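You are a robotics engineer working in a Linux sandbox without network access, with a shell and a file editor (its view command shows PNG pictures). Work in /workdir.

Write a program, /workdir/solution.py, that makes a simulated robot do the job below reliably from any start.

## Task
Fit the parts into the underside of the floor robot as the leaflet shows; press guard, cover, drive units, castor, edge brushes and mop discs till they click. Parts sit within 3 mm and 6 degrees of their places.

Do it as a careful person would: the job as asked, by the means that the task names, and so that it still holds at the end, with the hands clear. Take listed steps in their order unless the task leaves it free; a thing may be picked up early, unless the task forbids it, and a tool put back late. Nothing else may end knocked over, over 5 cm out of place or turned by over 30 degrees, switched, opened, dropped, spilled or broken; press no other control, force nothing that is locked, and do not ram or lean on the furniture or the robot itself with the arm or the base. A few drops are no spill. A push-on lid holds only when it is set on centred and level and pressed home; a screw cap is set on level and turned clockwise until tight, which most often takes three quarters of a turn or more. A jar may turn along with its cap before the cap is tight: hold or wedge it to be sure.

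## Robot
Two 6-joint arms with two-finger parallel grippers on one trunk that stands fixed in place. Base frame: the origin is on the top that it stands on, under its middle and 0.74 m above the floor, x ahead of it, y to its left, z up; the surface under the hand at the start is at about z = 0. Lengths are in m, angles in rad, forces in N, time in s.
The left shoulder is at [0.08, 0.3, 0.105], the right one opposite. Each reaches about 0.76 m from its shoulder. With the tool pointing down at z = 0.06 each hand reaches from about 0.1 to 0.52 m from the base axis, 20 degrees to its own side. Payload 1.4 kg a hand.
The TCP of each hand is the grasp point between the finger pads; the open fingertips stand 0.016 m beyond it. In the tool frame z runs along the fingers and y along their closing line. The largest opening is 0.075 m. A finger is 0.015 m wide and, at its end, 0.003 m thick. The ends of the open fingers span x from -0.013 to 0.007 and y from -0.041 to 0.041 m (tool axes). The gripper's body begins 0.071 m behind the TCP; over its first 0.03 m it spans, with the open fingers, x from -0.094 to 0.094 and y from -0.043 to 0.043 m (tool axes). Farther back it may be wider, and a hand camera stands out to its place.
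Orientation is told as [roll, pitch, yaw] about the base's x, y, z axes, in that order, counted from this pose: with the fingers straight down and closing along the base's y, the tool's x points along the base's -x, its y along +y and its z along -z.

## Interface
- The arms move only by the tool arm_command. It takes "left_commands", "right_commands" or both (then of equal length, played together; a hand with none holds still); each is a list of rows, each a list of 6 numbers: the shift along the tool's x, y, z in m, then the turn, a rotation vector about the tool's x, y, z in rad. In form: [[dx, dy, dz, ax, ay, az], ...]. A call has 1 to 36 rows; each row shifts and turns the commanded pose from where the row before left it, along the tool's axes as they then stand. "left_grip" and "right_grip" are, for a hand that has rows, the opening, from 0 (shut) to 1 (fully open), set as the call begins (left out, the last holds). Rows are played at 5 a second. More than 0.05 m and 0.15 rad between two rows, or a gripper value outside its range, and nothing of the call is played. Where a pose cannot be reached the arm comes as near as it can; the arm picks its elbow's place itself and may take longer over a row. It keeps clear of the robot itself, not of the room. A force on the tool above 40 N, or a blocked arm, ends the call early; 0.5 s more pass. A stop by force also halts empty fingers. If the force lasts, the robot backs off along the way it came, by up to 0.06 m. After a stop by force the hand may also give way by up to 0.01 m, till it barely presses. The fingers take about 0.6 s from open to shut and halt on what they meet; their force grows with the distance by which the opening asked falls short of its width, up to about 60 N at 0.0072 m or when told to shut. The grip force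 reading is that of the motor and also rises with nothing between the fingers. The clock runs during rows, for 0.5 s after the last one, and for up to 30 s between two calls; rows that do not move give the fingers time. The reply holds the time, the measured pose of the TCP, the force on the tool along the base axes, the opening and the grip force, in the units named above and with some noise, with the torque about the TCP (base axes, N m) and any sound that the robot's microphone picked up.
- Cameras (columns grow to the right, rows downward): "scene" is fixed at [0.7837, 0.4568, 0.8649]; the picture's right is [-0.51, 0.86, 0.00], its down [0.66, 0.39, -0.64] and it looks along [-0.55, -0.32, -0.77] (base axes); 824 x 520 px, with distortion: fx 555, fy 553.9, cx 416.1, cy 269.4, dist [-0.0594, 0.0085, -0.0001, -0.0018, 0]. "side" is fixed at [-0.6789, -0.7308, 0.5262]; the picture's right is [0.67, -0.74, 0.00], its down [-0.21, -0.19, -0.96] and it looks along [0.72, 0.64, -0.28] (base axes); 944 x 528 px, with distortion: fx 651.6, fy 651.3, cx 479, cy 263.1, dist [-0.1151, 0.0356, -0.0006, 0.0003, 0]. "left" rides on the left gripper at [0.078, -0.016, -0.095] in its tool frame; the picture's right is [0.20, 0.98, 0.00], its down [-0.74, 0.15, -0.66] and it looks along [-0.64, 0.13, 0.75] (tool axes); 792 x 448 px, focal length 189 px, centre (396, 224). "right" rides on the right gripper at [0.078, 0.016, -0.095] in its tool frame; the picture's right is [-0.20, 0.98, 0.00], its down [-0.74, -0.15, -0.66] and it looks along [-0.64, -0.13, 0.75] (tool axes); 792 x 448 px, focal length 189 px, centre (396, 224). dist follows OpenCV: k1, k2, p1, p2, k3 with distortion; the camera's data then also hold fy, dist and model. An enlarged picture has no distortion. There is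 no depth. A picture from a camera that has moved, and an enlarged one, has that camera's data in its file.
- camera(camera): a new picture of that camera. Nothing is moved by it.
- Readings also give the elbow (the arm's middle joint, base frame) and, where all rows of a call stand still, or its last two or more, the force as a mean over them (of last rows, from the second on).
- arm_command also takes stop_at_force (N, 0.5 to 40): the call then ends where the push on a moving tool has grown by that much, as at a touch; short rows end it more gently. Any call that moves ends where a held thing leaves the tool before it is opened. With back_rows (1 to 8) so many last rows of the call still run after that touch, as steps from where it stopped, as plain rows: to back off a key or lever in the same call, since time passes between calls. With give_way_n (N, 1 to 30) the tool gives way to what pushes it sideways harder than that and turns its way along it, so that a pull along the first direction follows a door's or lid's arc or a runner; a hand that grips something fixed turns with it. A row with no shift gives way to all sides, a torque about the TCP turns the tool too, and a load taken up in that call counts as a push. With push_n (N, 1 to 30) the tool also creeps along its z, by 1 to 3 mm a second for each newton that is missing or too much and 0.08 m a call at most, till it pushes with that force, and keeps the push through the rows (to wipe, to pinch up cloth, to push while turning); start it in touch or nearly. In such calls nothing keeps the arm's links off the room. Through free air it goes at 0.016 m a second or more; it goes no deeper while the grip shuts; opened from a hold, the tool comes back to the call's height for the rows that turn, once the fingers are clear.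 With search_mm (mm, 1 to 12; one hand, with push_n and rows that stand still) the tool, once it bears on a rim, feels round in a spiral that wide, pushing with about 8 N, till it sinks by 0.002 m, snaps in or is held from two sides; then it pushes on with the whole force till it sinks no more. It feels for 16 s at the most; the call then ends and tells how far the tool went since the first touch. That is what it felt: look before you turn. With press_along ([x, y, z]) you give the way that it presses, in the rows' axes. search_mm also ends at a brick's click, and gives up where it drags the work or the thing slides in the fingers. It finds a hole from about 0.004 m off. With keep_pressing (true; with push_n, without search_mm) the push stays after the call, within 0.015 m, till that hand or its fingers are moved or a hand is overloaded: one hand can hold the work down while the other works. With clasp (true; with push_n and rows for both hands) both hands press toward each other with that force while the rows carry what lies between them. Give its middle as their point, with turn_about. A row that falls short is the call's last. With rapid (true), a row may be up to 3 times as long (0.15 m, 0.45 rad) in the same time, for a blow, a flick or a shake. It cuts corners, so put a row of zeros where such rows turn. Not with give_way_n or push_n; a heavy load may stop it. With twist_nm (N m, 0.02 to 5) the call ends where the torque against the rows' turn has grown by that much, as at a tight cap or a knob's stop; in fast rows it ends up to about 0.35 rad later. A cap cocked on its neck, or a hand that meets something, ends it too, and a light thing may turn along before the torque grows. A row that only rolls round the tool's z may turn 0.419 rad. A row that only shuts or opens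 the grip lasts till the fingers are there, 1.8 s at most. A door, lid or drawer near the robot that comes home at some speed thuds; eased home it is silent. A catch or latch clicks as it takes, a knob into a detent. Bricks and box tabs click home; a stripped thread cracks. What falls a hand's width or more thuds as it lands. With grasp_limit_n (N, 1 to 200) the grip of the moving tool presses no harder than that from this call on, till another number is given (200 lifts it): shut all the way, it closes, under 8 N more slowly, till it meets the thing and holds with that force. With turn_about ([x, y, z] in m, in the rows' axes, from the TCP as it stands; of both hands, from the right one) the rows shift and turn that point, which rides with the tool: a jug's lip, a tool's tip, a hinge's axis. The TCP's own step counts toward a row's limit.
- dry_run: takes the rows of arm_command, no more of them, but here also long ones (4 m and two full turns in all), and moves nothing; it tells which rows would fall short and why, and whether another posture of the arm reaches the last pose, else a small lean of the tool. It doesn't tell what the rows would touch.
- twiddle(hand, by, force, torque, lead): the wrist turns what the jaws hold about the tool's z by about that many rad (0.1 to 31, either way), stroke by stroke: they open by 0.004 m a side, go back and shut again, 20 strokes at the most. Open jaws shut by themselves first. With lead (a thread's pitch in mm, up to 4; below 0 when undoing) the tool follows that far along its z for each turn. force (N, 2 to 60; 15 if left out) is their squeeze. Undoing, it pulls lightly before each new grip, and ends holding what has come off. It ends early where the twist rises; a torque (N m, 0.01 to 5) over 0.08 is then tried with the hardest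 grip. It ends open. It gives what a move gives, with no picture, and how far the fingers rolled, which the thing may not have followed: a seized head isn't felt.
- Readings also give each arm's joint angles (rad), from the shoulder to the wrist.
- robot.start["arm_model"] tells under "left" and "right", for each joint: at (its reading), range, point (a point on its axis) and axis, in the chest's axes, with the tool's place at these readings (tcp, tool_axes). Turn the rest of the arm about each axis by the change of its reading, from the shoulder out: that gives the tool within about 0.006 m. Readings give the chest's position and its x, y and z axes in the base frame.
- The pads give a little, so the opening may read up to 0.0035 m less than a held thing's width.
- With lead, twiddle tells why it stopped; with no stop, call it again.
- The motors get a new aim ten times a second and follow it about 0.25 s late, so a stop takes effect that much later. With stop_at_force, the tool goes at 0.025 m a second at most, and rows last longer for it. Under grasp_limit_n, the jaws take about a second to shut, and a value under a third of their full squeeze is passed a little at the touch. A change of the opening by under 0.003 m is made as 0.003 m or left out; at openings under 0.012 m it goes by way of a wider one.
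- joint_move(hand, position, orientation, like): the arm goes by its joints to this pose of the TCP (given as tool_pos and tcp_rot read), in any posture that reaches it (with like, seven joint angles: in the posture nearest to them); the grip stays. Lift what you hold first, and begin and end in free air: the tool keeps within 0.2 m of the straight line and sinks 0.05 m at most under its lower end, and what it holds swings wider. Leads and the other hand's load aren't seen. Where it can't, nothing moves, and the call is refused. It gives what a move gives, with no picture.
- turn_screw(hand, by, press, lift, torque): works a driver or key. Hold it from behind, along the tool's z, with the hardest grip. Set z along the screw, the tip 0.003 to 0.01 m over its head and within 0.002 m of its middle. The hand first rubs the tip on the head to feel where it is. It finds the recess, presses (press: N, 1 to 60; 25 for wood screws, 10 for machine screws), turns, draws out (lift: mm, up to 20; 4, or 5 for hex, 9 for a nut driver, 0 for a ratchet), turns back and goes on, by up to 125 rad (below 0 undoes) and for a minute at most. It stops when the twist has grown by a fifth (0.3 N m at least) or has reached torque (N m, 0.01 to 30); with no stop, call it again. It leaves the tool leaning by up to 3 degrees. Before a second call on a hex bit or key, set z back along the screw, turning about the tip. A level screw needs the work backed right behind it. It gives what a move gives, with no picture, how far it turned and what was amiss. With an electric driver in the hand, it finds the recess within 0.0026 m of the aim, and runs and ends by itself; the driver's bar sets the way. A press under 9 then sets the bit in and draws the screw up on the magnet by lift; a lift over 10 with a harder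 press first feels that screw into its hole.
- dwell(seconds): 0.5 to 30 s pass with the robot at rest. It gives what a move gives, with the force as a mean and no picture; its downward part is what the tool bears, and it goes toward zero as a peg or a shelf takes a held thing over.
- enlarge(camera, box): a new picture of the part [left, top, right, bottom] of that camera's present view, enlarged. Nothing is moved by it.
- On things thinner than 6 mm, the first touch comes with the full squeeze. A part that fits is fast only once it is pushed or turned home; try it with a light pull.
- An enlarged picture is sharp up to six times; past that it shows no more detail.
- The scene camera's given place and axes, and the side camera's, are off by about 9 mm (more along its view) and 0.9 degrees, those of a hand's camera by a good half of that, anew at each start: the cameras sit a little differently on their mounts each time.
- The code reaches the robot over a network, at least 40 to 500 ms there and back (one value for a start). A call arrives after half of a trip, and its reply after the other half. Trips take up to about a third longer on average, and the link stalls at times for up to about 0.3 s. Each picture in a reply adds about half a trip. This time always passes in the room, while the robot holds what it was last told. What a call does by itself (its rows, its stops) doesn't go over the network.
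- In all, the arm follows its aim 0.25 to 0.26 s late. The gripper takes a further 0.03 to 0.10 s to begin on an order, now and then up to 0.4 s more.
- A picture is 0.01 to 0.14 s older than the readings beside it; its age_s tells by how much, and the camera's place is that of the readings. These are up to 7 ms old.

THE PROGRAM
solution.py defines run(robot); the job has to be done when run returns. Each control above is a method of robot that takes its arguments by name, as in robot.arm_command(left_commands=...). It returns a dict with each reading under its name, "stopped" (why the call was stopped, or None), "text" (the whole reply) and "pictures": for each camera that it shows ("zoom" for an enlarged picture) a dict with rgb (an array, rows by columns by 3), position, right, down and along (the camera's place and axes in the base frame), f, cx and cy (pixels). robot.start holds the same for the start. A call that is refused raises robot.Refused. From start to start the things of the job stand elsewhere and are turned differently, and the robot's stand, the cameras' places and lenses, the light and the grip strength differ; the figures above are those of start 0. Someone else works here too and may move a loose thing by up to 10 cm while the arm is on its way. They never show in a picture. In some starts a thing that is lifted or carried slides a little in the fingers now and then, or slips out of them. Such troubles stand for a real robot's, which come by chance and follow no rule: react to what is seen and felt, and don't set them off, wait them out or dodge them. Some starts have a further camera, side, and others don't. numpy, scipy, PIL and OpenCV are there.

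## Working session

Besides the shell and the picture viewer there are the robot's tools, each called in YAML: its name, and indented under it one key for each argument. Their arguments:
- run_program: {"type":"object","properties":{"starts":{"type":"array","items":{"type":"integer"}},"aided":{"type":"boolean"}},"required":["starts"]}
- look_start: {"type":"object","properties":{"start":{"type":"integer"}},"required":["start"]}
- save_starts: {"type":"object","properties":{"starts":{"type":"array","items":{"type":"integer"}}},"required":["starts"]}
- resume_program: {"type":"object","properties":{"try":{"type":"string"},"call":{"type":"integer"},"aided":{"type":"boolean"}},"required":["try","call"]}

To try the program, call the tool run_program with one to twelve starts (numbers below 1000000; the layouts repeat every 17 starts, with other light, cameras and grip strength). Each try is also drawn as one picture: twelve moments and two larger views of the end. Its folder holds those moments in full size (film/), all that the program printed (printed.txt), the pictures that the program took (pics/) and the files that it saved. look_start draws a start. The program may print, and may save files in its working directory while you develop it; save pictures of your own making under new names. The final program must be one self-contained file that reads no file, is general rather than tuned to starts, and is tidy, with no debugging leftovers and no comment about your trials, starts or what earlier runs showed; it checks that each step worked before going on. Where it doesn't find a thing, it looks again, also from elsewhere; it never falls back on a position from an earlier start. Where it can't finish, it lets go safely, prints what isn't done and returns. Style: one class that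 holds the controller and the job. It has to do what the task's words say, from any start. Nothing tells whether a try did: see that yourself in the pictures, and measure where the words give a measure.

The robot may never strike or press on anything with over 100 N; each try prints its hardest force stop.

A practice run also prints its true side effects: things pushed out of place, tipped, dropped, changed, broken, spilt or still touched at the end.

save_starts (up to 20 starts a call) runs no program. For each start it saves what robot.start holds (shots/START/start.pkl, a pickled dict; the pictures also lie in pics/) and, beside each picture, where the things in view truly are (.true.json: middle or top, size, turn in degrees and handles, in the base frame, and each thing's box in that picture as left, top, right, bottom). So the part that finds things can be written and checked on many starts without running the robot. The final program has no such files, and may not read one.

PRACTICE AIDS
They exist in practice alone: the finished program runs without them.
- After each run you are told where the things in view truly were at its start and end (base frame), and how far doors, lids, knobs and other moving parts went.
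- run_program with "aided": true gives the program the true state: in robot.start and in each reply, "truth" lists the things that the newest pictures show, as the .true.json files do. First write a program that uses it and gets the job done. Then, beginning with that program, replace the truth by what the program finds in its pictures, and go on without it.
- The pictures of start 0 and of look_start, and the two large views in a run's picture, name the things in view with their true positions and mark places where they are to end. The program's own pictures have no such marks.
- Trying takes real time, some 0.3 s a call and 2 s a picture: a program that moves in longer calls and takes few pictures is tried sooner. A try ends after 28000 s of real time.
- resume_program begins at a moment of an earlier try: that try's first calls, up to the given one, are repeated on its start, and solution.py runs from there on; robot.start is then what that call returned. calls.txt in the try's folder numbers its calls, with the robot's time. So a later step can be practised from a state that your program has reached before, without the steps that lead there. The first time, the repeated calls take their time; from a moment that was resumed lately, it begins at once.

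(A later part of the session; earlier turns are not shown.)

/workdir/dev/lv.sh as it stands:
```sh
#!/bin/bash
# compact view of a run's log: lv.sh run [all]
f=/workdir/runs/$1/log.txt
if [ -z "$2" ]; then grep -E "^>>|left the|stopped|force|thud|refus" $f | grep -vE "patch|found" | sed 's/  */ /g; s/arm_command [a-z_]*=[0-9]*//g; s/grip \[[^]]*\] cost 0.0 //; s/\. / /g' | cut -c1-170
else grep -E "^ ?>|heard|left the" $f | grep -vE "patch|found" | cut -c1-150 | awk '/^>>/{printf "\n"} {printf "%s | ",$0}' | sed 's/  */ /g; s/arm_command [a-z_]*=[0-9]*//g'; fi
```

run_program:
  starts: [284,285,286,287,288,289,290,291,292,293,294,295]

```text
start 284: the program ran to its end; ended at 1658 s after 759 calls; force stops 0; side effects: none; picture: runs/040_start284/film.png
truly, at the start (base frame, m): floor robot middle [0.343, -0.23, 0.049], turned -90.0 degrees; brush roller middle [0.481, 0.084, 0.027], turned -144.0 degrees; battery pack middle [0.3, -0.015, 0.028], turned -90.0 degrees; dust box middle [0.352, -0.446, 0.029], turned -92.0 degrees; filter cassette middle [0.355, -0.575, 0.022], turned -23.0 degrees; roller guard middle [0.375, 0.04, 0.019], turned -90.0 degrees; battery cover middle [0.082, -0.117, 0.006], turned 99.0 degrees; drive unit middle [0.451, -0.433, 0.026], turned 103.0 degrees; edge brush middle [0.287, 0.1, 0.023], turned -90.0 degrees; mop disc middle [0.14, -0.511, 0.011], turned 76.0 degrees; drive unit middle [0.435, -0.49, 0.039], turned -90.0 degrees; edge brush middle [0.146, 0.042, 0.013], turned -23.0 degrees; mop disc middle [0.23, -0.488, 0.023], turned -168.0 degrees; ball castor middle [0.493, -0.567, 0.026], turned -121.0 degrees
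truly, at the end (base frame, m): floor robot middle [0.343, -0.23, 0.049], turned -90.0 degrees; brush roller middle [0.341, -0.23, 0.076], turned -90.0 degrees; battery pack middle [0.41, -0.23, 0.066], turned -90.0 degrees; dust box middle [0.262, -0.23, 0.067], turned 90.0 degrees; filter cassette middle [0.262, -0.23, 0.084], turned 90.0 degrees; roller guard middle [0.341, -0.23, 0.081], turned -90.0 degrees; battery cover middle [0.411, -0.23, 0.08], turned 90.0 degrees; drive unit middle [0.339, -0.122, 0.077], turned 90.0 degrees; edge brush middle [0.42, -0.141, 0.085], turned -135.0 degrees; mop disc middle [0.261, -0.161, 0.085], turned 152.0 degrees; drive unit middle [0.339, -0.338, 0.077], turned -91.0 degrees; edge brush middle [0.419, -0.31, 0.085], turned -124.0 degrees; mop disc middle [0.261, -0.299, 0.085], turned -152.0 degrees; ball castor middle [0.459, -0.23, 0.073], turned 70.0 degrees; floor robot board middle [0.335, -0.23, 0.006], turned -90.0 degrees
All parts are fitted.
real 1935

start 285: the program ran to its end; ended at 2422 s after 992 calls; force stops 0; side effects: none; picture: runs/040_start285/film.png
truly, at the start (base frame, m): floor robot middle [0.343, 0.17, 0.049], turned -90.0 degrees; brush roller middle [0.466, 0.536, 0.027], turned -69.0 degrees; battery pack middle [0.287, 0.409, 0.028], turned -81.0 degrees; dust box middle [0.33, -0.04, 0.029], turned -90.0 degrees; filter cassette middle [0.327, -0.18, 0.022], turned 79.0 degrees; roller guard middle [0.375, 0.44, 0.019], turned -90.0 degrees; battery cover middle [0.095, 0.466, 0.006], turned -85.0 degrees; drive unit middle [0.482, -0.027, 0.026], turned 0.0 degrees; edge brush middle [0.297, 0.521, 0.023], turned 157.0 degrees; mop disc middle [0.251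, -0.03, 0.023], turned -15.0 degrees; drive unit middle [0.411, -0.084, 0.026], turned 29.0 degrees; edge brush middle [0.205, 0.364, 0.023], turned 151.0 degrees; mop disc middle [0.192, -0.144, 0.023], turned -63.0 degrees; ball castor middle [0.47, -0.13, 0.026], turned -132.0 degrees
truly, at the end (base frame, m): floor robot middle [0.343, 0.17, 0.049], turned -90.0 degrees; brush roller middle [0.341, 0.17, 0.076], turned -90.0 degrees; battery pack middle [0.41, 0.17, 0.066], turned 90.0 degrees; dust box middle [0.262, 0.17, 0.067], turned -90.0 degrees; filter cassette middle [0.262, 0.17, 0.084], turned 89.0 degrees; roller guard middle [0.341, 0.17, 0.081], turned -90.0 degrees; battery cover middle [0.411, 0.17, 0.08], turned -90.0 degrees; drive unit middle [0.339, 0.062, 0.077], turned 89.0 degrees; edge brush middle [0.433, 0.253, 0.085], turned 79.0 degrees; mop disc middle [0.261, 0.101, 0.085], turned -155.0 degrees; drive unit middle [0.339, 0.278, 0.077], turned 90.0 degrees; edge brush middle [0.426, 0.094, 0.085], turned 178.0 degrees; mop disc middle [0.261, 0.239, 0.085], turned -143.0 degrees; ball castor middle [0.459, 0.17, 0.073], turned 175.0 degrees; floor robot board middle [0.335, 0.17, 0.006], turned -90.0 degrees
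Trying again: the drive unit is not held as it should be.
Trying again: the left arm was stopped on its way.
Trying again: the fingers do not get around the drive unit.
Trying again: the fingers do not get around the drive unit.
Trying again: the fingers do not get around the drive unit.
All parts are fitted.
real 2353

start 286: the program ran to its end; ended at 1423 s after 701 calls; force stops 0; side effects: none; picture: runs/040_start286/film.png
truly, at the start (base frame, m): floor robot middle [0.343, 0.17, 0.049], turned -90.0 degrees; brush roller middle [0.45, 0.44, 0.028], turned -90.0 degrees; battery pack middle [0.296, 0.362, 0.028], turned -70.0 degrees; dust box middle [0.33, -0.04, 0.029], turned -90.0 degrees; filter cassette middle [0.43, -0.102, 0.022], turned -156.0 degrees; roller guard middle [0.379, 0.478, 0.019], turned -96.0 degrees; battery cover middle [0.183, 0.363, 0.018], turned -92.0 degrees; drive unit middle [0.435, -0.02, 0.039], turned -90.0 degrees; edge brush middle [0.285, 0.487, 0.023], turned -102.0 degrees; mop disc middle [0.132, -0.025, 0.011], turned 175.0 degrees; drive unit middle [0.337, -0.231, 0.024], turned -90.0 degrees; edge brush middle [0.184, 0.485, 0.023], turned -146.0 degrees; mop disc middle [0.238, -0.1, 0.023], turned -11.0 degrees; ball castor middle [0.393, -0.188, 0.026], turned -110.0 degrees; floor robot board middle [0.335, 0.17, 0.006], turned -90.0 degrees; floor robot leaflet middle [0.605, 0.17, 0.133], turned -90.0 degrees
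truly, at the end (base frame, m): floor robot middle [0.343, 0.17, 0.049], turned -90.0 degrees; brush roller middle [0.34, 0.17, 0.076], turned -90.0 degrees; battery pack middle [0.41, 0.17, 0.066], turned -90.0 degrees; dust box middle [0.263, 0.17, 0.067], turned -90.0 degrees; filter cassette middle [0.262, 0.171, 0.084], turned -90.0 degrees; roller guard middle [0.341, 0.17, 0.081], turned -90.0 degrees; battery cover middle [0.411, 0.17, 0.08], turned 90.0 degrees; drive unit middle [0.339, 0.278, 0.077], turned -90.0 degrees; edge brush middle [0.427, 0.094, 0.085], turned 170.0 degrees; mop disc middle [0.261, 0.101, 0.085], turned -136.0 degrees; drive unit middle [0.339, 0.062, 0.077], turned -90.0 degrees; edge brush middle [0.433, 0.251, 0.085], turned 66.0 degrees; mop disc middle [0.261, 0.239, 0.085], turned -97.0 degrees; ball castor middle [0.459, 0.17, 0.073], turned -146.0 degrees; floor robot board middle [0.335, 0.17, 0.006], turned -90.0 degrees
All parts are fitted.
real 1717

start 287: the program ran to its end; ended at 1627 s after 757 calls; force stops 0; side effects: none; picture: runs/040_start287/film.png
truly, at the start (base frame, m): floor robot middle [0.338, 0.171, 0.049], turned -91.0 degrees; brush roller middle [0.447, 0.44, 0.028], turned -91.0 degrees; battery pack middle [0.297, 0.387, 0.028], turned -91.0 degrees; dust box middle [0.312, -0.04, 0.029], turned -100.0 degrees; filter cassette middle [0.392, -0.099, 0.022], turned -174.0 degrees; roller guard middle [0.372, 0.441, 0.019], turned -91.0 degrees; battery cover middle [0.152, 0.463, 0.014], turned -122.0 degrees; drive unit middle [0.458, -0.021, 0.026], turned 165.0 degrees; edge brush middle [0.284, 0.531, 0.023], turned -121.0 degrees; mop disc middle [0.152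, -0.018, 0.018], turned -73.0 degrees; drive unit middle [0.333, -0.24, 0.018], turned -91.0 degrees; edge brush middle [0.141, 0.565, 0.013], turned -147.0 degrees; mop disc middle [0.152, -0.148, 0.018], turned 144.0 degrees; ball castor middle [0.474, -0.131, 0.026], turned -150.0 degrees; floor robot board middle [0.33, 0.171, 0.006], turned -91.0 degrees; floor robot leaflet middle [0.605, 0.17, 0.133], turned -90.0 degrees
truly, at the end (base frame, m): floor robot middle [0.338, 0.171, 0.049], turned -90.0 degrees; brush roller middle [0.335, 0.171, 0.076], turned -90.0 degrees; battery pack middle [0.405, 0.171, 0.066], turned -90.0 degrees; dust box middle [0.258, 0.172, 0.067], turned -91.0 degrees; filter cassette middle [0.257, 0.172, 0.084], turned 90.0 degrees; roller guard middle [0.336, 0.171, 0.081], turned -91.0 degrees; battery cover middle [0.406, 0.171, 0.08], turned -91.0 degrees; drive unit middle [0.335, 0.279, 0.077], turned 90.0 degrees; edge brush middle [0.418, 0.079, 0.085], turned -14.0 degrees; mop disc middle [0.255, 0.103, 0.085], turned -27.0 degrees; drive unit middle [0.333, 0.063, 0.077], turned -91.0 degrees; edge brush middle [0.426, 0.248, 0.085], turned 34.0 degrees; mop disc middle [0.256, 0.241, 0.085], turned -138.0 degrees; ball castor middle [0.454, 0.17, 0.073], turned -98.0 degrees; floor robot board middle [0.33, 0.171, 0.006], turned -91.0 degrees
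Trying again: the fingers do not get around the drive unit.
All parts are fitted.
real 1993

start 288: the program ran to its end; ended at 1813 s after 884 calls; force stops 0; side effects: none; picture: runs/040_start288/film.png
truly, at the start (base frame, m): floor robot middle [0.343, -0.23, 0.049], turned -90.0 degrees; brush roller middle [0.5, 0.107, 0.026], turned 132.0 degrees; battery pack middle [0.303, 0.046, 0.028], turned -67.0 degrees; dust box middle [0.33, -0.44, 0.029], turned -90.0 degrees; filter cassette middle [0.351, -0.617, 0.022], turned 42.0 degrees; roller guard middle [0.375, 0.04, 0.019], turned -90.0 degrees; battery cover middle [0.143, -0.034, 0.013], turned 154.0 degrees; drive unit middle [0.456, -0.418, 0.026], turned 35.0 degrees; edge brush middle [0.292, 0.138, 0.023], turned -82.0 degrees; mop disc middle [0.139, -0.523, 0.011], turned -41.0 degrees; drive unit middle [0.444, -0.635, 0.023], turned -90.0 degrees; edge brush middle [0.205, 0.112, 0.023], turned 54.0 degrees; mop disc middle [0.253, -0.564, 0.023], turned 140.0 degrees; ball castor middle [0.385, -0.517, 0.026], turned 114.0 degrees; grey goods tray middle [0.082, -0.53, -0.099], turned -90.0 degrees; scrubbing disc middle [-0.013, -0.54, -0.212], turned -90.0 degrees
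truly, at the end (base frame, m): floor robot middle [0.343, -0.23, 0.049], turned -90.0 degrees; brush roller middle [0.341, -0.23, 0.076], turned -90.0 degrees; battery pack middle [0.411, -0.23, 0.066], turned -90.0 degrees; dust box middle [0.263, -0.23, 0.067], turned 90.0 degrees; filter cassette middle [0.263, -0.23, 0.084], turned 90.0 degrees; roller guard middle [0.341, -0.23, 0.081], turned -90.0 degrees; battery cover middle [0.411, -0.23, 0.08], turned 90.0 degrees; drive unit middle [0.339, -0.338, 0.077], turned 90.0 degrees; edge brush middle [0.419, -0.144, 0.085], turned -109.0 degrees; mop disc middle [0.261, -0.161, 0.085], turned 20.0 degrees; drive unit middle [0.339, -0.122, 0.077], turned 89.0 degrees; edge brush middle [0.421, -0.32, 0.085], turned -36.0 degrees; mop disc middle [0.261, -0.299, 0.085], turned -129.0 degrees; ball castor middle [0.459, -0.23, 0.073], turned 140.0 degrees; floor robot board middle [0.335, -0.23, 0.006], turned -90.0 degrees; grey goods tray middle [0.082, -0.53, -0.099], turned -90.0 degrees
truly, parts that move: teal card box right front ear turns from 90 (shut) to 0 (open) degrees: -0 at the start, -0 to -0 on the way, -0 at the end; teal card box right lid wing turns from 90 (shut) to 0 (open) degrees: 0 at the start, 0 to 0 on the way, 0 at the end; teal card box right side turns from 90 (shut) to 0 (open) degrees: 0 at the start, 0 to 0 on the way, 0 at the end; teal card box right back ear turns from 90 (shut) to 0 (open) degrees: 0 at the start, 0 to 0 on the way, 0 at the end
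Trying again: the left arm was stopped on its way.
All parts are fitted.
real 1975

start 289: the program ran to its end; ended at 1410 s after 700 calls; force stops 0; side effects: none; picture: runs/040_start289/film.png
truly, at the start (base frame, m): floor robot middle [0.343, 0.17, 0.049], turned -90.0 degrees; brush roller middle [0.455, 0.416, 0.028], turned 101.0 degrees; battery pack middle [0.292, 0.421, 0.028], turned 178.0 degrees; dust box middle [0.33, -0.04, 0.029], turned -90.0 degrees; filter cassette middle [0.485, -0.18, 0.022], turned -17.0 degrees; roller guard middle [0.375, 0.44, 0.019], turned -90.0 degrees; battery cover middle [0.195, 0.39, 0.018], turned 149.0 degrees; drive unit middle [0.435, -0.02, 0.039], turned -90.0 degrees; edge brush middle [0.287, 0.5, 0.023], turned -90.0 degrees; mop disc middle [0.144, -0.072, 0.011], turned -118.0 degrees; drive unit middle [0.427, -0.09, 0.026], turned 44.0 degrees; edge brush middle [0.207, 0.534, 0.023], turned -81.0 degrees; mop disc middle [0.256, -0.038, 0.023], turned -6.0 degrees; ball castor middle [0.382, -0.191, 0.026], turned -141.0 degrees; floor robot board middle [0.335, 0.17, 0.006], turned -90.0 degrees; floor robot leaflet middle [0.612, 0.173, 0.133], turned -91.0 degrees
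truly, at the end (base frame, m): floor robot middle [0.343, 0.17, 0.049], turned -90.0 degrees; brush roller middle [0.341, 0.17, 0.076], turned -90.0 degrees; battery pack middle [0.411, 0.17, 0.066], turned -90.0 degrees; dust box middle [0.263, 0.171, 0.067], turned -90.0 degrees; filter cassette middle [0.263, 0.17, 0.084], turned 90.0 degrees; roller guard middle [0.341, 0.17, 0.081], turned 90.0 degrees; battery cover middle [0.411, 0.17, 0.08], turned -90.0 degrees; drive unit middle [0.339, 0.278, 0.077], turned -90.0 degrees; edge brush middle [0.419, 0.09, 0.085], turned -120.0 degrees; mop disc middle [0.261, 0.239, 0.085], turned -179.0 degrees; drive unit middle [0.339, 0.062, 0.077], turned 89.0 degrees; mop disc middle [0.261, 0.101, 0.085], turned 8.0 degrees; ball castor middle [0.459, 0.17, 0.073], turned -173.0 degrees; floor robot board middle [0.335, 0.17, 0.006], turned -90.0 degrees
Trying again: the edge brush is not where it was.
All parts are fitted.
real 1691

start 290: the program ran to its end; ended at 1722 s after 841 calls; force stops 0; side effects: none; picture: runs/040_start290/film.png
truly, at the start (base frame, m): floor robot middle [0.337, -0.132, 0.049], turned -91.0 degrees; brush roller middle [0.5, 0.19, 0.025], turned -109.0 degrees; battery pack middle [0.297, 0.083, 0.028], turned -91.0 degrees; dust box middle [0.334, -0.329, 0.029], turned -179.0 degrees; filter cassette middle [0.454, -0.394, 0.022], turned -27.0 degrees; roller guard middle [0.373, 0.137, 0.019], turned -91.0 degrees; battery cover middle [0.167, 0.085, 0.017], turned 18.0 degrees; drive unit middle [0.426, -0.324, 0.039], turned -91.0 degrees; edge brush middle [0.293, 0.221, 0.023], turned -118.0 degrees; mop disc middle [0.223, -0.467, 0.023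], turned -178.0 degrees; drive unit middle [0.495, -0.511, 0.024], turned -9.0 degrees; edge brush middle [0.186, 0.249, 0.023], turned 122.0 degrees; mop disc middle [0.137, -0.443, 0.011], turned 72.0 degrees; ball castor middle [0.309, -0.425, 0.026], turned 59.0 degrees; floor robot board middle [0.329, -0.132, 0.006], turned -91.0 degrees
truly, at the end (base frame, m): floor robot middle [0.337, -0.132, 0.049], turned -91.0 degrees; brush roller middle [0.335, -0.132, 0.076], turned -91.0 degrees; battery pack middle [0.405, -0.134, 0.066], turned -91.0 degrees; dust box middle [0.256, -0.132, 0.067], turned -91.0 degrees; filter cassette middle [0.256, -0.132, 0.084], turned 89.0 degrees; roller guard middle [0.335, -0.132, 0.081], turned -91.0 degrees; battery cover middle [0.405, -0.133, 0.08], turned -91.0 degrees; drive unit middle [0.332, -0.24, 0.077], turned -90.0 degrees; edge brush middle [0.425, -0.056, 0.085], turned 27.0 degrees; mop disc middle [0.254, -0.2, 0.085], turned -107.0 degrees; drive unit middle [0.334, -0.024, 0.077], turned 89.0 degrees; edge brush middle [0.425, -0.221, 0.085], turned 58.0 degrees; mop disc middle [0.256, -0.062, 0.085], turned 113.0 degrees; ball castor middle [0.453, -0.134, 0.073], turned 46.0 degrees
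Trying again: the castor is not where it was.
All parts are fitted.
real 2003

start 291: the program ran to its end; ended at 1724 s after 801 calls; force stops 0; side effects: none; picture: runs/040_start291/film.png
truly, at the start (base frame, m): floor robot middle [0.342, -0.017, 0.049], turned 95.0 degrees; brush roller middle [0.45, 0.24, 0.028], turned -90.0 degrees; battery pack middle [0.3, 0.185, 0.028], turned -90.0 degrees; dust box middle [0.33, -0.24, 0.029], turned -90.0 degrees; filter cassette middle [0.428, -0.411, 0.022], turned -55.0 degrees; roller guard middle [0.375, 0.24, 0.019], turned -90.0 degrees; battery cover middle [0.03, 0.135, 0.006], turned -140.0 degrees; drive unit middle [0.435, -0.22, 0.039], turned -90.0 degrees; edge brush middle [0.287, 0.27, 0.023], turned -4.0 degrees; mop disc middle [0.182, -0.225, 0.023], turned -99.0 degrees; drive unit middle [0.414, -0.292, 0.026], turned 30.0 degrees; edge brush middle [0.195, 0.346, 0.023], turned 104.0 degrees; mop disc middle [0.213, -0.342, 0.023], turned -123.0 degrees; ball castor middle [0.326, -0.503, 0.014], turned 74.0 degrees; floor robot board middle [0.335, -0.03, 0.006], turned -90.0 degrees; floor robot leaflet middle [0.605, -0.03, 0.133], turned -90.0 degrees
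truly, at the end (base frame, m): floor robot middle [0.342, -0.017, 0.049], turned 95.0 degrees; brush roller middle [0.343, -0.016, 0.076], turned 95.0 degrees; battery pack middle [0.274, -0.022, 0.066], turned -86.0 degrees; dust box middle [0.421, -0.011, 0.067], turned -85.0 degrees; filter cassette middle [0.421, -0.012, 0.084], turned -85.0 degrees; roller guard middle [0.344, -0.017, 0.081], turned -86.0 degrees; battery cover middle [0.274, -0.022, 0.08], turned -85.0 degrees; drive unit middle [0.355, -0.124, 0.077], turned -86.0 degrees; edge brush middle [0.259, -0.111, 0.085], turned -60.0 degrees; mop disc middle [0.418, 0.058, 0.085], turned -65.0 degrees; drive unit middle [0.337, 0.091, 0.077], turned -86.0 degrees; edge brush middle [0.26, 0.061, 0.085], turned 95.0 degrees; mop disc middle [0.429, -0.079, 0.085], turned 80.0 degrees; ball castor middle [0.226, -0.026, 0.073], turned -20.0 degrees
Trying again: the filter is not held as it should be.
All parts are fitted.
real 1781

start 292: the program ran to its end; ended at 2080 s after 957 calls; force stops 0; side effects: none; picture: runs/040_start292/film.png
truly, at the start (base frame, m): floor robot middle [0.343, 0.17, 0.049], turned -90.0 degrees; brush roller middle [0.505, 0.442, 0.025], turned -155.0 degrees; battery pack middle [0.3, 0.385, 0.028], turned -90.0 degrees; dust box middle [0.33, -0.04, 0.029], turned -90.0 degrees; filter cassette middle [0.345, -0.147, 0.022], turned -157.0 degrees; roller guard middle [0.375, 0.44, 0.019], turned -90.0 degrees; battery cover middle [0.207, 0.362, 0.018], turned -163.0 degrees; drive unit middle [0.435, -0.02, 0.039], turned -90.0 degrees; edge brush middle [0.306, 0.521, 0.023], turned 83.0 degrees; mop disc middle [0.199, -0.17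, 0.023], turned 79.0 degrees; drive unit middle [0.414, -0.218, 0.026], turned -94.0 degrees; edge brush middle [0.187, 0.51, 0.023], turned -169.0 degrees; mop disc middle [0.123, -0.046, 0.011], turned 61.0 degrees; ball castor middle [0.487, -0.131, 0.026], turned 67.0 degrees; floor robot board middle [0.335, 0.17, 0.006], turned -90.0 degrees; floor robot leaflet middle [0.605, 0.17, 0.133], turned -90.0 degrees
truly, at the end (base frame, m): floor robot middle [0.343, 0.17, 0.049], turned -90.0 degrees; brush roller middle [0.341, 0.17, 0.076], turned -90.0 degrees; battery pack middle [0.411, 0.17, 0.066], turned 90.0 degrees; dust box middle [0.263, 0.17, 0.067], turned -90.0 degrees; filter cassette middle [0.264, 0.17, 0.084], turned -90.0 degrees; roller guard middle [0.341, 0.17, 0.081], turned -90.0 degrees; battery cover middle [0.411, 0.17, 0.08], turned -90.0 degrees; drive unit middle [0.339, 0.062, 0.077], turned -90.0 degrees; edge brush middle [0.433, 0.085, 0.085], turned 79.0 degrees; mop disc middle [0.261, 0.239, 0.085], turned 138.0 degrees; drive unit middle [0.339, 0.278, 0.077], turned 90.0 degrees; edge brush middle [0.431, 0.248, 0.085], turned 39.0 degrees; mop disc middle [0.261, 0.101, 0.085], turned -104.0 degrees; ball castor middle [0.459, 0.17, 0.073], turned 135.0 degrees; floor robot board middle [0.335, 0.17, 0.006], turned -90.0 degrees
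Trying again: the brush roller is not held as it should be.
Trying again: the left arm was stopped on its way.
Trying again: the right arm was stopped on its way.
All parts are fitted.
real 2198

start 293: the program ran to its end; ended at 1646 s after 783 calls; force stops 0; side effects: none; picture: runs/040_start293/film.png
truly, at the start (base frame, m): floor robot middle [0.339, 0.09, 0.049], turned -90.0 degrees; brush roller middle [0.444, 0.361, 0.028], turned -90.0 degrees; battery pack middle [0.295, 0.305, 0.028], turned -90.0 degrees; dust box middle [0.327, -0.12, 0.029], turned -90.0 degrees; filter cassette middle [0.385, -0.209, 0.022], turned -96.0 degrees; roller guard middle [0.367, 0.402, 0.019], turned 86.0 degrees; battery cover middle [0.02, 0.159, 0.006], turned -113.0 degrees; drive unit middle [0.432, -0.099, 0.039], turned -90.0 degrees; edge brush middle [0.286, 0.436, 0.023], turned 77.0 degrees; mop disc middle [0.143, -0.219, 0.011], turned -110.0 degrees; drive unit middle [0.466, -0.151, 0.026], turned 74.0 degrees; edge brush middle [0.175, 0.46, 0.023], turned -58.0 degrees; mop disc middle [0.24, -0.138, 0.023], turned 76.0 degrees; ball castor middle [0.508, -0.345, 0.014], turned -71.0 degrees; floor robot board middle [0.331, 0.09, 0.006], turned -90.0 degrees; floor robot leaflet middle [0.605, 0.07, 0.133], turned -90.0 degrees
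truly, at the end (base frame, m): floor robot middle [0.339, 0.09, 0.049], turned -90.0 degrees; brush roller middle [0.337, 0.091, 0.076], turned -90.0 degrees; battery pack middle [0.407, 0.091, 0.066], turned -90.0 degrees; dust box middle [0.259, 0.09, 0.067], turned -90.0 degrees; filter cassette middle [0.259, 0.09, 0.084], turned -90.0 degrees; roller guard middle [0.337, 0.09, 0.081], turned -90.0 degrees; battery cover middle [0.407, 0.091, 0.08], turned -89.0 degrees; drive unit middle [0.336, -0.018, 0.077], turned -90.0 degrees; edge brush middle [0.423, -0.001, 0.085], turned 1.0 degrees; mop disc middle [0.257, 0.159, 0.085], turned 96.0 degrees; drive unit middle [0.334, 0.198, 0.077], turned 91.0 degrees; edge brush middle [0.415, 0.171, 0.085], turned -59.0 degrees; mop disc middle [0.258, 0.021, 0.085], turned 89.0 degrees; ball castor middle [0.455, 0.091, 0.073], turned -109.0 degrees
Trying again: the drive unit is not where it was.
All parts are fitted.
real 1954

start 294: the program ran to its end; ended at 1667 s after 816 calls; force stops 0; side effects: none; picture: runs/040_start294/film.png
truly, at the start (base frame, m): floor robot middle [0.343, -0.23, 0.049], turned -90.0 degrees; brush roller middle [0.45, 0.04, 0.028], turned -90.0 degrees; battery pack middle [0.29, 0.014, 0.028], turned 12.0 degrees; dust box middle [0.361, -0.416, 0.029], turned 90.0 degrees; filter cassette middle [0.376, -0.502, 0.022], turned -109.0 degrees; roller guard middle [0.374, 0.078, 0.019], turned 95.0 degrees; battery cover middle [0.165, -0.007, 0.016], turned -17.0 degrees; drive unit middle [0.435, -0.42, 0.039], turned -90.0 degrees; edge brush middle [0.287, 0.1, 0.023], turned -90.0 degrees; mop disc middle [0.128, -0.479, 0.011], turned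 54.0 degrees; drive unit middle [0.322, -0.625, 0.026], turned -87.0 degrees; edge brush middle [0.136, 0.093, 0.011], turned 149.0 degrees; mop disc middle [0.223, -0.474, 0.023], turned -40.0 degrees; ball castor middle [0.61, -0.57, 0.014], turned -3.0 degrees; floor robot board middle [0.335, -0.23, 0.006], turned -90.0 degrees; floor robot leaflet middle [0.605, -0.23, 0.133], turned -90.0 degrees
truly, at the end (base frame, m): floor robot middle [0.343, -0.23, 0.049], turned -90.0 degrees; brush roller middle [0.341, -0.23, 0.076], turned -90.0 degrees; battery pack middle [0.411, -0.23, 0.066], turned -90.0 degrees; dust box middle [0.263, -0.23, 0.067], turned -90.0 degrees; filter cassette middle [0.264, -0.229, 0.084], turned 90.0 degrees; roller guard middle [0.341, -0.23, 0.081], turned 90.0 degrees; battery cover middle [0.411, -0.23, 0.08], turned -90.0 degrees; drive unit middle [0.339, -0.338, 0.077], turned -90.0 degrees; edge brush middle [0.427, -0.154, 0.085], turned 6.0 degrees; mop disc middle [0.261, -0.161, 0.085], turned -151.0 degrees; drive unit middle [0.339, -0.122, 0.077], turned 90.0 degrees; edge brush middle [0.433, -0.318, 0.085], turned 62.0 degrees; mop disc middle [0.261, -0.299, 0.085], turned 40.0 degrees; ball castor middle [0.459, -0.23, 0.073], turned -25.0 degrees; floor robot board middle [0.335, -0.23, 0.006], turned -90.0 degrees
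All parts are fitted.
real 1936

start 295: the program ran to its end; ended at 2068 s after 784 calls; force stops 0; side effects: none; picture: runs/040_start295/film.png
truly, at the start (base frame, m): floor robot middle [0.342, 0.193, 0.049], turned -90.0 degrees; brush roller middle [0.498, 0.512, 0.026], turned -58.0 degrees; battery pack middle [0.302, 0.43, 0.028], turned 77.0 degrees; dust box middle [0.33, -0.017, 0.029], turned -90.0 degrees; filter cassette middle [0.359, -0.139, 0.022], turned 104.0 degrees; roller guard middle [0.373, 0.463, 0.019], turned -90.0 degrees; battery cover middle [0.133, 0.429, 0.012], turned -26.0 degrees; drive unit middle [0.458, 0.013, 0.026], turned 58.0 degrees; edge brush middle [0.285, 0.523, 0.023], turned -90.0 degrees; mop disc middle [0.141, -0.033, 0.011], turned 106.0 degrees; drive unit middle [0.485, -0.159, 0.026], turned -50.0 degrees; edge brush middle [0.15, 0.54, 0.013], turned 8.0 degrees; mop disc middle [0.165, -0.154, 0.019], turned -110.0 degrees; ball castor middle [0.298, -0.091, 0.026], turned 77.0 degrees
truly, at the end (base frame, m): floor robot middle [0.342, 0.193, 0.049], turned -90.0 degrees; brush roller middle [0.34, 0.193, 0.076], turned -89.0 degrees; battery pack middle [0.409, 0.194, 0.066], turned 90.0 degrees; dust box middle [0.261, 0.193, 0.067], turned -90.0 degrees; filter cassette middle [0.261, 0.193, 0.084], turned 90.0 degrees; roller guard middle [0.34, 0.193, 0.081], turned -90.0 degrees; battery cover middle [0.41, 0.193, 0.08], turned 91.0 degrees; drive unit middle [0.337, 0.301, 0.077], turned 90.0 degrees; edge brush middle [0.421, 0.116, 0.085], turned -150.0 degrees; mop disc middle [0.26, 0.123, 0.085], turned 32.0 degrees; drive unit middle [0.338, 0.085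, 0.077], turned 90.0 degrees; edge brush middle [0.423, 0.285, 0.085], turned -168.0 degrees; mop disc middle [0.259, 0.261, 0.085], turned -39.0 degrees; ball castor middle [0.458, 0.194, 0.073], turned 93.0 degrees; floor robot board middle [0.334, 0.193, 0.006], turned -90.0 degrees
All parts are fitted.
real 2131
```

```bash
cd /workdir; ls runs/040_start289/film | tail -5; for s in 285 288 292; do echo == $s; dev/lv.sh 040_start$s | grep -vE "checkpoint" | cut -c1-190; done
```

```text
07_590s.png
08_815s.png
09_1114s.png
10_1235s.png
11_1410s.png
== 285
>> 142 brush roller left total 1.2 from [486 533 13.] tilt 2 to seat
>> 193 roller guard left total 1.1 from [393 439 12.] tilt 0 to seat
>> 242 battery left total 1.1 from [301 413 12.] tilt 0 to seat
>> 271 battery cover left total 1.1 from [107 479 0.] tilt 0 to seat
>> 315 drive unit right total 5.5 from [ 375 -103 26.] tilt 90 to [107 57 14.] tilt 90
>> 338 set down at 1.6
>> 340 drive unit left grip [ 8 0 -5 39 39 84.] cost 0.4 total 4.4 from [107 57 14.] tilt 90 to [240 480 12.] tilt 0
>> 368 set down at 1.7
>> 371 drive unit left total 1.1 from [240 480 12.] tilt 0 to seat
>> 416 drive unit right grip [ 9 0 -8 54 54 78.] cost 0.4 total 6.9 from [502 -37 27.] tilt 90 to [ 283 -257 14.] tilt 90
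>> 462 set down at -1.4
>> 464 drive unit right grip [ -8 0 -5 -39 -39 84.] cost 0.4 total 4.5 from [ 283 -257 14.] tilt 90 to [210 -80 12.] tilt 0
>> 480 drive unit right grip [ -7 -0 3 -39 -39 83.] cost 0.4 total 3.4 from [ 286 -251 60.] tilt 89 to [120 160 0.] tilt 0
>> 486 set down at 1.5
>> 488 drive unit left total 1.1 from [120 160 0.] tilt 0 to seat
502  z 79.4 F [0.3, 0.3, -1.3] op 0.0 24.6 stopped in row 8 (left hand): the held thing left the tool; the commanded pose is now the measured one 
>> 502 TROUBLE the drive unit is not held as it should be
>> 514 drive unit left total 1.1 from [120 156 0.] tilt 0 to seat
527  z 121.0 F [-1.4, 1.5, -0.1] op 0.0 0.1 stopped in row 10 (left hand): the held thing left the tool; the commanded pose is now the measured one 
>> 527 TROUBLE the left arm was stopped on its way
>> 540 drive unit left total 7.7 from [102 135 14.] tilt 90 to [323 387 26.] tilt 90
>> 550 TROUBLE the fingers do not get around the drive unit
>> 556 drive unit left total 8.1 from [102 133 14.] tilt 90 to [463 457 26.] tilt 90
>> 568 TROUBLE the fingers do not get around the drive unit
>> 574 drive unit right grip [ -9 0 -14 -84 -84 59.] cost 0.4 total 9.1 from [102 134 14.] tilt 90 to [ 283 -377 14.] tilt 90
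>> 605 set down at -0.5
>> 607 drive unit right grip [ -8 0 -5 -39 -39 84.] cost 0.4 total 4.9 from [ 283 -377 14.] tilt 90 to [ 240 -120 12.] tilt 0
>> 619 TROUBLE the fingers do not get around the drive unit
>> 624 drive unit right grip [ 7 0 -4 35 35 85.] cost 0.4 total 5.2 from [ 284 -378 14.] tilt 90 to [ 240 -160 12.] tilt 0
>> 655 set down at -0.2
>> 657 drive unit right total 1.6 from [ 240 -160 12.] tilt 0 to seat
>> 707 castor right total 3.9 from [ 469 -119 27.] tilt 90 to [390 -0 12.] tilt 0
>> 729 set down at 2.3
>> 731 castor left total 1.4 from [390 -0 12.] tilt 0 to seat
>> 780 dust box left total 1.4 from [321 -41 12.] tilt 0 to seat
>> 805 filter right total 2.8 from [ 310 -181 12.] tilt 0 to seat
>> 838 edge brush left total 1.1 from [314 518 12.] tilt 0 to seat
>> 873 edge brush left total 1.3 from [213 366 12.] tilt 1 to seat
>> 915 mop disc left total 1.1 from [242 -26 12.] tilt 0 to seat
>> 956 mop disc left total 1.2 from [ 178 -138 12.] tilt 2 to seat
== 288
>> 134 brush roller left total 4.2 from [491 92 12.] tilt 18 to [180 200 0.] tilt 0
154  z 116.4 F [2.7, -0.8, 1.3] op 0.0038 0.0 stopped in row 9 (left hand): the held thing left the tool; the commanded pose is now the measured one 
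>> 154 TROUBLE the left arm was stopped on its way
>> 173 brush roller left total 3.7 from [471 182 0.] tilt 0 to [180 200 0.] tilt 0
>> 198 set down at -4.3
>> 200 brush roller right total 2.2 from [180 200 0.] tilt 0 to seat
>> 243 roller guard right total 1.4 from [368 26 12.] tilt 0 to seat
>> 277 battery right total 1.4 from [297 33 12.] tilt 0 to seat
>> 313 battery cover right total 1.2 from [140 -45 9.] tilt 12 to seat
>> 349 drive unit right total 5.5 from [ 436 -448 27.] tilt 85 to [253 -17 26.] tilt 90
>> 375 set down at 2.2
>> 377 drive unit right grip [ 7 0 -4 35 35 85.] cost 0.4 total 4.4 from [253 -17 26.] tilt 90 to [240 -80 12.] tilt 0
>> 399 set down at 1.5
>> 401 drive unit right total 1.1 from [240 -80 12.] tilt 0 to seat
>> 456 drive unit right grip [ -10 5 -7 -116 31 106.] cost 2.1 total 10.3 from [ 422 -650 20.] tilt 92 to [287 -63 26.] tilt 90
>> 458 drive unit right grip [ -10 5 -7 -116 31 106.] cost 2.1 total 10.1 from [ 413 -648 24.] tilt 93 to [287 -63 26.] tilt 90
>> 478 set down at 1.6
>> 480 drive unit left grip [ 7 0 -4 35 35 85.] cost 0.4 total 4.4 from [287 -63 26.] tilt 90 to [240 -0 12.] tilt 0
>> 505 set down at 2.1
>> 507 drive unit right total 1.1 from [240 -0 12.] tilt 0 to seat
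>> 555 castor right total 4.7 from [ 360 -543 26.] tilt 90 to [ 222 -100 26.] tilt 90
>> 575 set down at 0.4
>> 577 castor left total 3.7 from [ 222 -100 26.] tilt 90 to [240 -80 12.] tilt 0
>> 596 set down at 2.0
>> 598 castor right total 1.2 from [240 -80 12.] tilt 0 to seat
>> 647 dust box right total 1.1 from [ 327 -455 12.] tilt 0 to seat
>> 694 filter right total 5.4 from [ 349 -637 2.] tilt 3 to seat
>> 698 filter right total 2.1 from [ 345 -634 14.] tilt 3 to seat
>> 726 edge brush right total 1.2 from [197 104 12.] tilt 1 to seat
>> 762 edge brush right total 1.5 from [296 126 12.] tilt 1 to seat
>> 767 edge brush right total 1.4 from [308 100 12.] tilt 0 to seat
>> 806 mop disc right total 1.1 from [ 134 -539 -0.] tilt 0 to seat
>> 842 mop disc right total 1.1 from [ 247 -581 12.] tilt 0 to seat
== 292
>> 135 brush roller left total 6.1 from [505 444 10.] tilt 15 to [210 -40 12.] tilt 0
166  z 80.3 F [-0.2, 0.1, -0.4] op 0.0055 0.0 stopped in row 9 (left hand): the held thing left the tool; the commanded pose is now the measured one 
>> 166 TROUBLE the brush roller is not held as it should be
>> 182 brush roller left total 4.6 from [505 448 10.] tilt 15 to [210 -40 12.] tilt 0
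>> 222 set down at 2.5
>> 224 brush roller left total 1.1 from [210 -40 12.] tilt 0 to seat
>> 273 roller guard left total 1.1 from [377 443 12.] tilt 0 to seat
>> 310 battery left total 1.2 from [300 389 12.] tilt 0 to seat
325  z 166.6 F [-3.8, -0.4, -1.5] op 0.0 17.7 stopped in row 8 (left hand): the held thing left the tool; the commanded pose is now the measured one 
>> 325 TROUBLE the left arm was stopped on its way
>> 340 battery left grip [ -0 10 -15 -69 -69 -69.] cost 0.4 total 6.4 from [331 358 30.] tilt 90 to [428 386 30.] tilt 90
>> 365 set down at -0.4
>> 367 battery left grip [ -0 8 -9 -39 -39 -84.] cost 0.4 total 4.6 from [428 386 30.] tilt 90 to [210 -0 12.] tilt 0
>> 388 set down at 3.0
>> 390 battery left total 1.3 from [210 -0 12.] tilt 0 to seat
>> 423 battery cover left total 1.2 from [208 368 12.] tilt 1 to seat
>> 459 drive unit right total 1.7 from [426 -21 12.] tilt 0 to seat
>> 520 drive unit right grip [ -14 0 -5 -122 -0 133.] cost 2.2 total 9.8 from [ 405 -190 18.] tilt 94 to [223 23 26.] tilt 90
536  z 69.4 F [0.9, 1.5, 0.3] op 0.0048 0.2 stopped in row 5 (right hand): the held thing left the tool; the commanded pose is now the measured one 
>> 536 TROUBLE the right arm was stopped on its way
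>> 552 drive unit right total 5.4 from [226 -8 26.] tilt 90 to [223 -63 26.] tilt 90
>> 572 set down at -1.4
>> 574 drive unit left grip [ 6 0 -3 31 31 86.] cost 0.4 total 4.4 from [223 -63 26.] tilt 90 to [300 400 12.] tilt 0
>> 596 set down at 0.8
>> 598 drive unit left total 1.1 from [300 400 12.] tilt 0 to seat
>> 644 castor right grip [ 5 12 -10 -100 -58 -84.] cost 2.5 total 10.2 from [ 496 -139 14.] tilt 88 to [ 210 -103 26.] tilt 90
>> 664 set down at -2.2
>> 666 castor left total 3.9 from [ 210 -103 26.] tilt 90 to [240 360 12.] tilt 0
>> 690 set down at -0.7
>> 692 castor left total 1.4 from [240 360 12.] tilt 0 to seat
>> 739 dust box left total 1.4 from [321 -38 12.] tilt 0 to seat
>> 769 filter right total 2.8 from [ 331 -144 12.] tilt 0 to seat
>> 804 edge brush left total 1.1 from [190 510 13.] tilt 5 to seat
>> 841 edge brush left total 1.3 from [303 528 13.] tilt 5 to seat
>> 881 mop disc left total 1.1 from [112 -38 -0.] tilt 0 to seat
>> 920 mop disc left total 1.3 from [ 184 -165 12.] tilt 1 to seat
```

View /workdir/runs/040_start289/film.png

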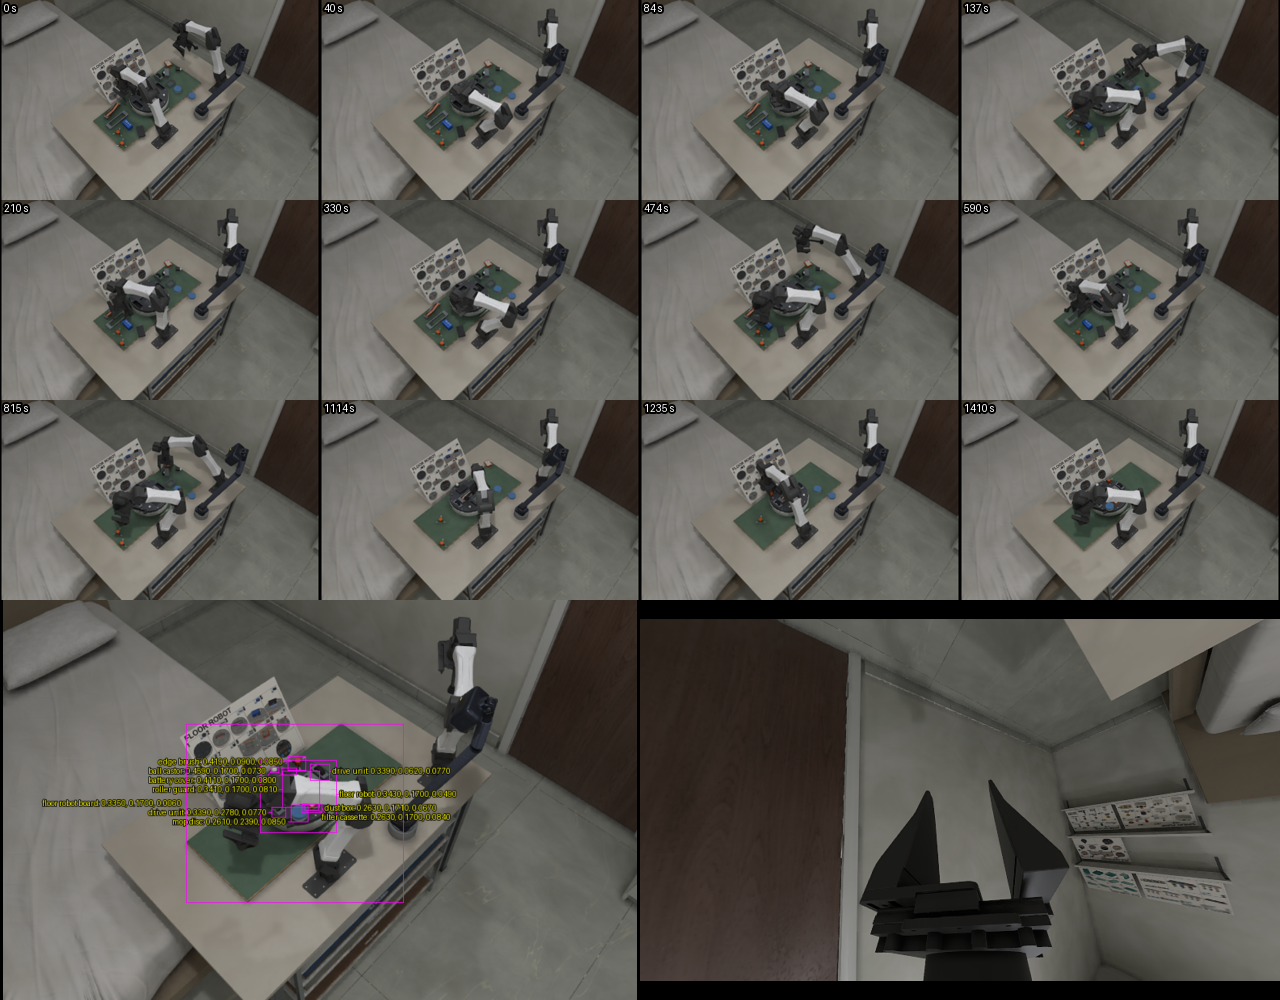

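```bash
cd /workdir; ls runs/040_start289/v*deck*.jpg | tail -2; grep -E "seated" runs/040_start289/log.txt | tail -4; f=$(ls runs/040_start289/v*deck*.jpg | tail -1); python -c "
import cv2,sys
cv2.imwrite('tmp/a.png',cv2.imread('$f'))"; sed -n '/^>> 540/,/^>> 574/p' runs/040_start285/log.txt | cut -c1-170 | head -70
```

```text
runs/040_start289/v0686_deck.jpg
runs/040_start289/v0696_deck.jpg
 > 582 seated [ 0.2  0.2 -0.1 -0.1 -0.1 -0. ]
 > 633 seated [-0.1 -0.2 -0.   0.1  0.1 -0. ]
 > 664 seated [ 0.3 -0.1  0.2 -0.1 -0.  -0. ]
 > 697 seated [ 0.3 -0.1 -0.1  0.  -0.2 -0. ]
>> 540 patch 0 [0.13 0.14 0.  ] 2 [('drive uni', 0.66)]
>> 540 found drive unit [102. 135.  12.] 89 0.66
checkpoint c540 540
>> 540 drive unit left grip [ 10.  -0.  -6. 127.   0. 127.] cost 0.0 total 7.7 from [102. 135.  14.] tilt 90 to [323. 387.  26.] tilt 90
541 arm_command left_commands=15 z 70.1 F [-0.6, -0.2, 0.6] op 0.0748 0.0  
542 arm_command left_commands=4 left_grip=0.913 z 69.8 F [1.0, -0.5, 0.3] op 0.069 0.1  
543 enlarge camera=left box=[268  91 543 247]  
    part q 0.71 c 0.59 e 0.92 s 0.76 n 115 [ 0.1 -1.1  1.8 -0.9  0.6 -1.1] [0.66, 0.67, 0.66, 0.45]
544 arm_command left_commands=6 z 50.7 F [-0.7, -0.4, 0.6] op 0.069 0.0  
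545 arm_command left_commands=3 z 50.2 F [0.4, -0.4, 0.3] op 0.069 0.0  
546 arm_command left_commands=3 z 50.3 F [0.3, 1.0, 0.6] op 0.069 0.1  
547 enlarge camera=left box=[274 109 531 254]  
    part q 0.71 c 0.58 e 0.93 s 0.77 n 115 [ 0.3 -1.   0.6  0.1 -0.2 -0.2] [0.66, 0.66]
548 arm_command left_commands=7 z 40.2 F [0.4, -0.2, 0.0] op 0.069 0.0  left hand out of reach, approached as far as the arm can: row 3 (row 3: the arm would meet the rob
549 arm_command left_commands=3 z 40.2 F [0.2, -0.1, 1.0] op 0.069 0.0  left hand out of reach, approached as far as the arm can: row 1 (row 1: the arm would meet the rob
550 arm_command left_commands=7 z 63.7 F [0.1, 0.6, -1.8] op 0.069 0.1  
>> 550 TROUBLE the fingers do not get around the drive unit
checkpoint c550 550
551 joint_move hand=left z 63.7 F [-0.3, 0.5, -0.2] op 0.069 0.1  
552 arm_command left_commands=31 z 218.3 F [-0.4, 1.3, -1.4] op 0.069 0.1  
553 arm_command left_commands=17 z 195.4 F [0.3, 0.2, 1.0] op 0.069 0.0  
554 arm_command left_commands=4 left_grip=1.0 z 195.4 F [-0.7, 0.0, 1.2] op 0.0748 0.0  
555 enlarge camera=left box=[181  59 581 285]  
556 enlarge camera=left box=[202  68 568 275]  
    deck q 0.73 c 0.66 e 0.90 s 0.85 n 400 [-1.4 -1.3  0.  -0.1  0.8 -0.3]
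>> 556 drive unit left grip [  9.  -3.  -6. 116. -20. 116.] cost 0.0 total 8.1 from [102. 133.  14.] tilt 90 to [463. 457.  26.] tilt 90
557 arm_command left_commands=24 z 220.5 F [-0.8, -0.4, -1.5] op 0.0748 0.0  
558 arm_command left_commands=18 z 68.9 F [1.1, 0.2, 0.1] op 0.0748 0.1  
559 arm_command left_commands=4 left_grip=0.913 z 68.7 F [-0.1, 0.6, 0.5] op 0.069 0.1  
560 enlarge camera=left box=[250  55 560 230]  
    part q 0.75 c 0.63 e 0.94 s 0.82 n 115 [-1.1  1.   2.8 -0.1  0.8  0.3] [0.7, 0.7, 0.71, 0.48]
561 arm_command left_commands=5 z 51.1 F [0.7, -0.1, 0.6] op 0.069 0.1  
562 arm_command left_commands=3 z 52.2 F [1.3, 0.4, -1.7] op 0.069 0.0  
563 arm_command left_commands=3 z 54.9 F [0.0, 1.0, -1.4] op 0.069 0.0  
564 arm_command left_commands=3 z 52.7 F [-0.6, 0.4, -0.3] op 0.069 0.2  
565 enlarge camera=left box=[271  90 536 239]  
    part q 0.75 c 0.65 e 0.94 s 0.82 n 115 [ 1.1 -0.   0.3  0.3 -0.   0.3] [0.71, 0.71]
566 arm_command left_commands=7 z 44.7 F [0.1, -0.6, 1.8] op 0.069 0.0  left hand out of reach, approached as far as the arm can: row 3 (row 3: the arm would meet the rob
567 arm_command left_commands=3 z 44.7 F [0.5, 1.1, 0.9] op 0.069 0.1  left hand out of reach, approached as far as the arm can: row 1 (row 1: the arm would meet the robo
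568 arm_command left_commands=7 z 67.6 F [0.5, -0.2, -1.2] op 0.069 0.0  
>> 568 TROUBLE the fingers do not get around the drive unit
checkpoint c568 568
569 joint_move hand=left z 67.6 F [0.6, -0.9, 0.4] op 0.069 0.1  
570 arm_command left_commands=19 z 219.9 F [-0.9, -0.6, -1.4] op 0.069 0.1  
571 arm_command left_commands=24 z 195.0 F [0.9, 0.3, 1.0] op 0.069 0.1  
572 arm_command left_commands=4 left_grip=1.0 z 194.9 F [0.4, -0.3, 1.2] op 0.0748 0.0  
573 enlarge camera=left box=[182  59 582 286]  
574 enlarge camera=left box=[203  69 568 275]  
    deck q 0.72 c 0.64 e 0.89 s 0.85 n 400 [-1.6 -1.1  0.  -0.1  0.8 -0.2]
>> 574 drive unit right grip [ -9.   0. -14. -84. -84.  59.] cost 0.4 total 9.1 from [102. 134.  14.] tilt 90 to [ 283. -377.   14.] tilt 90
```

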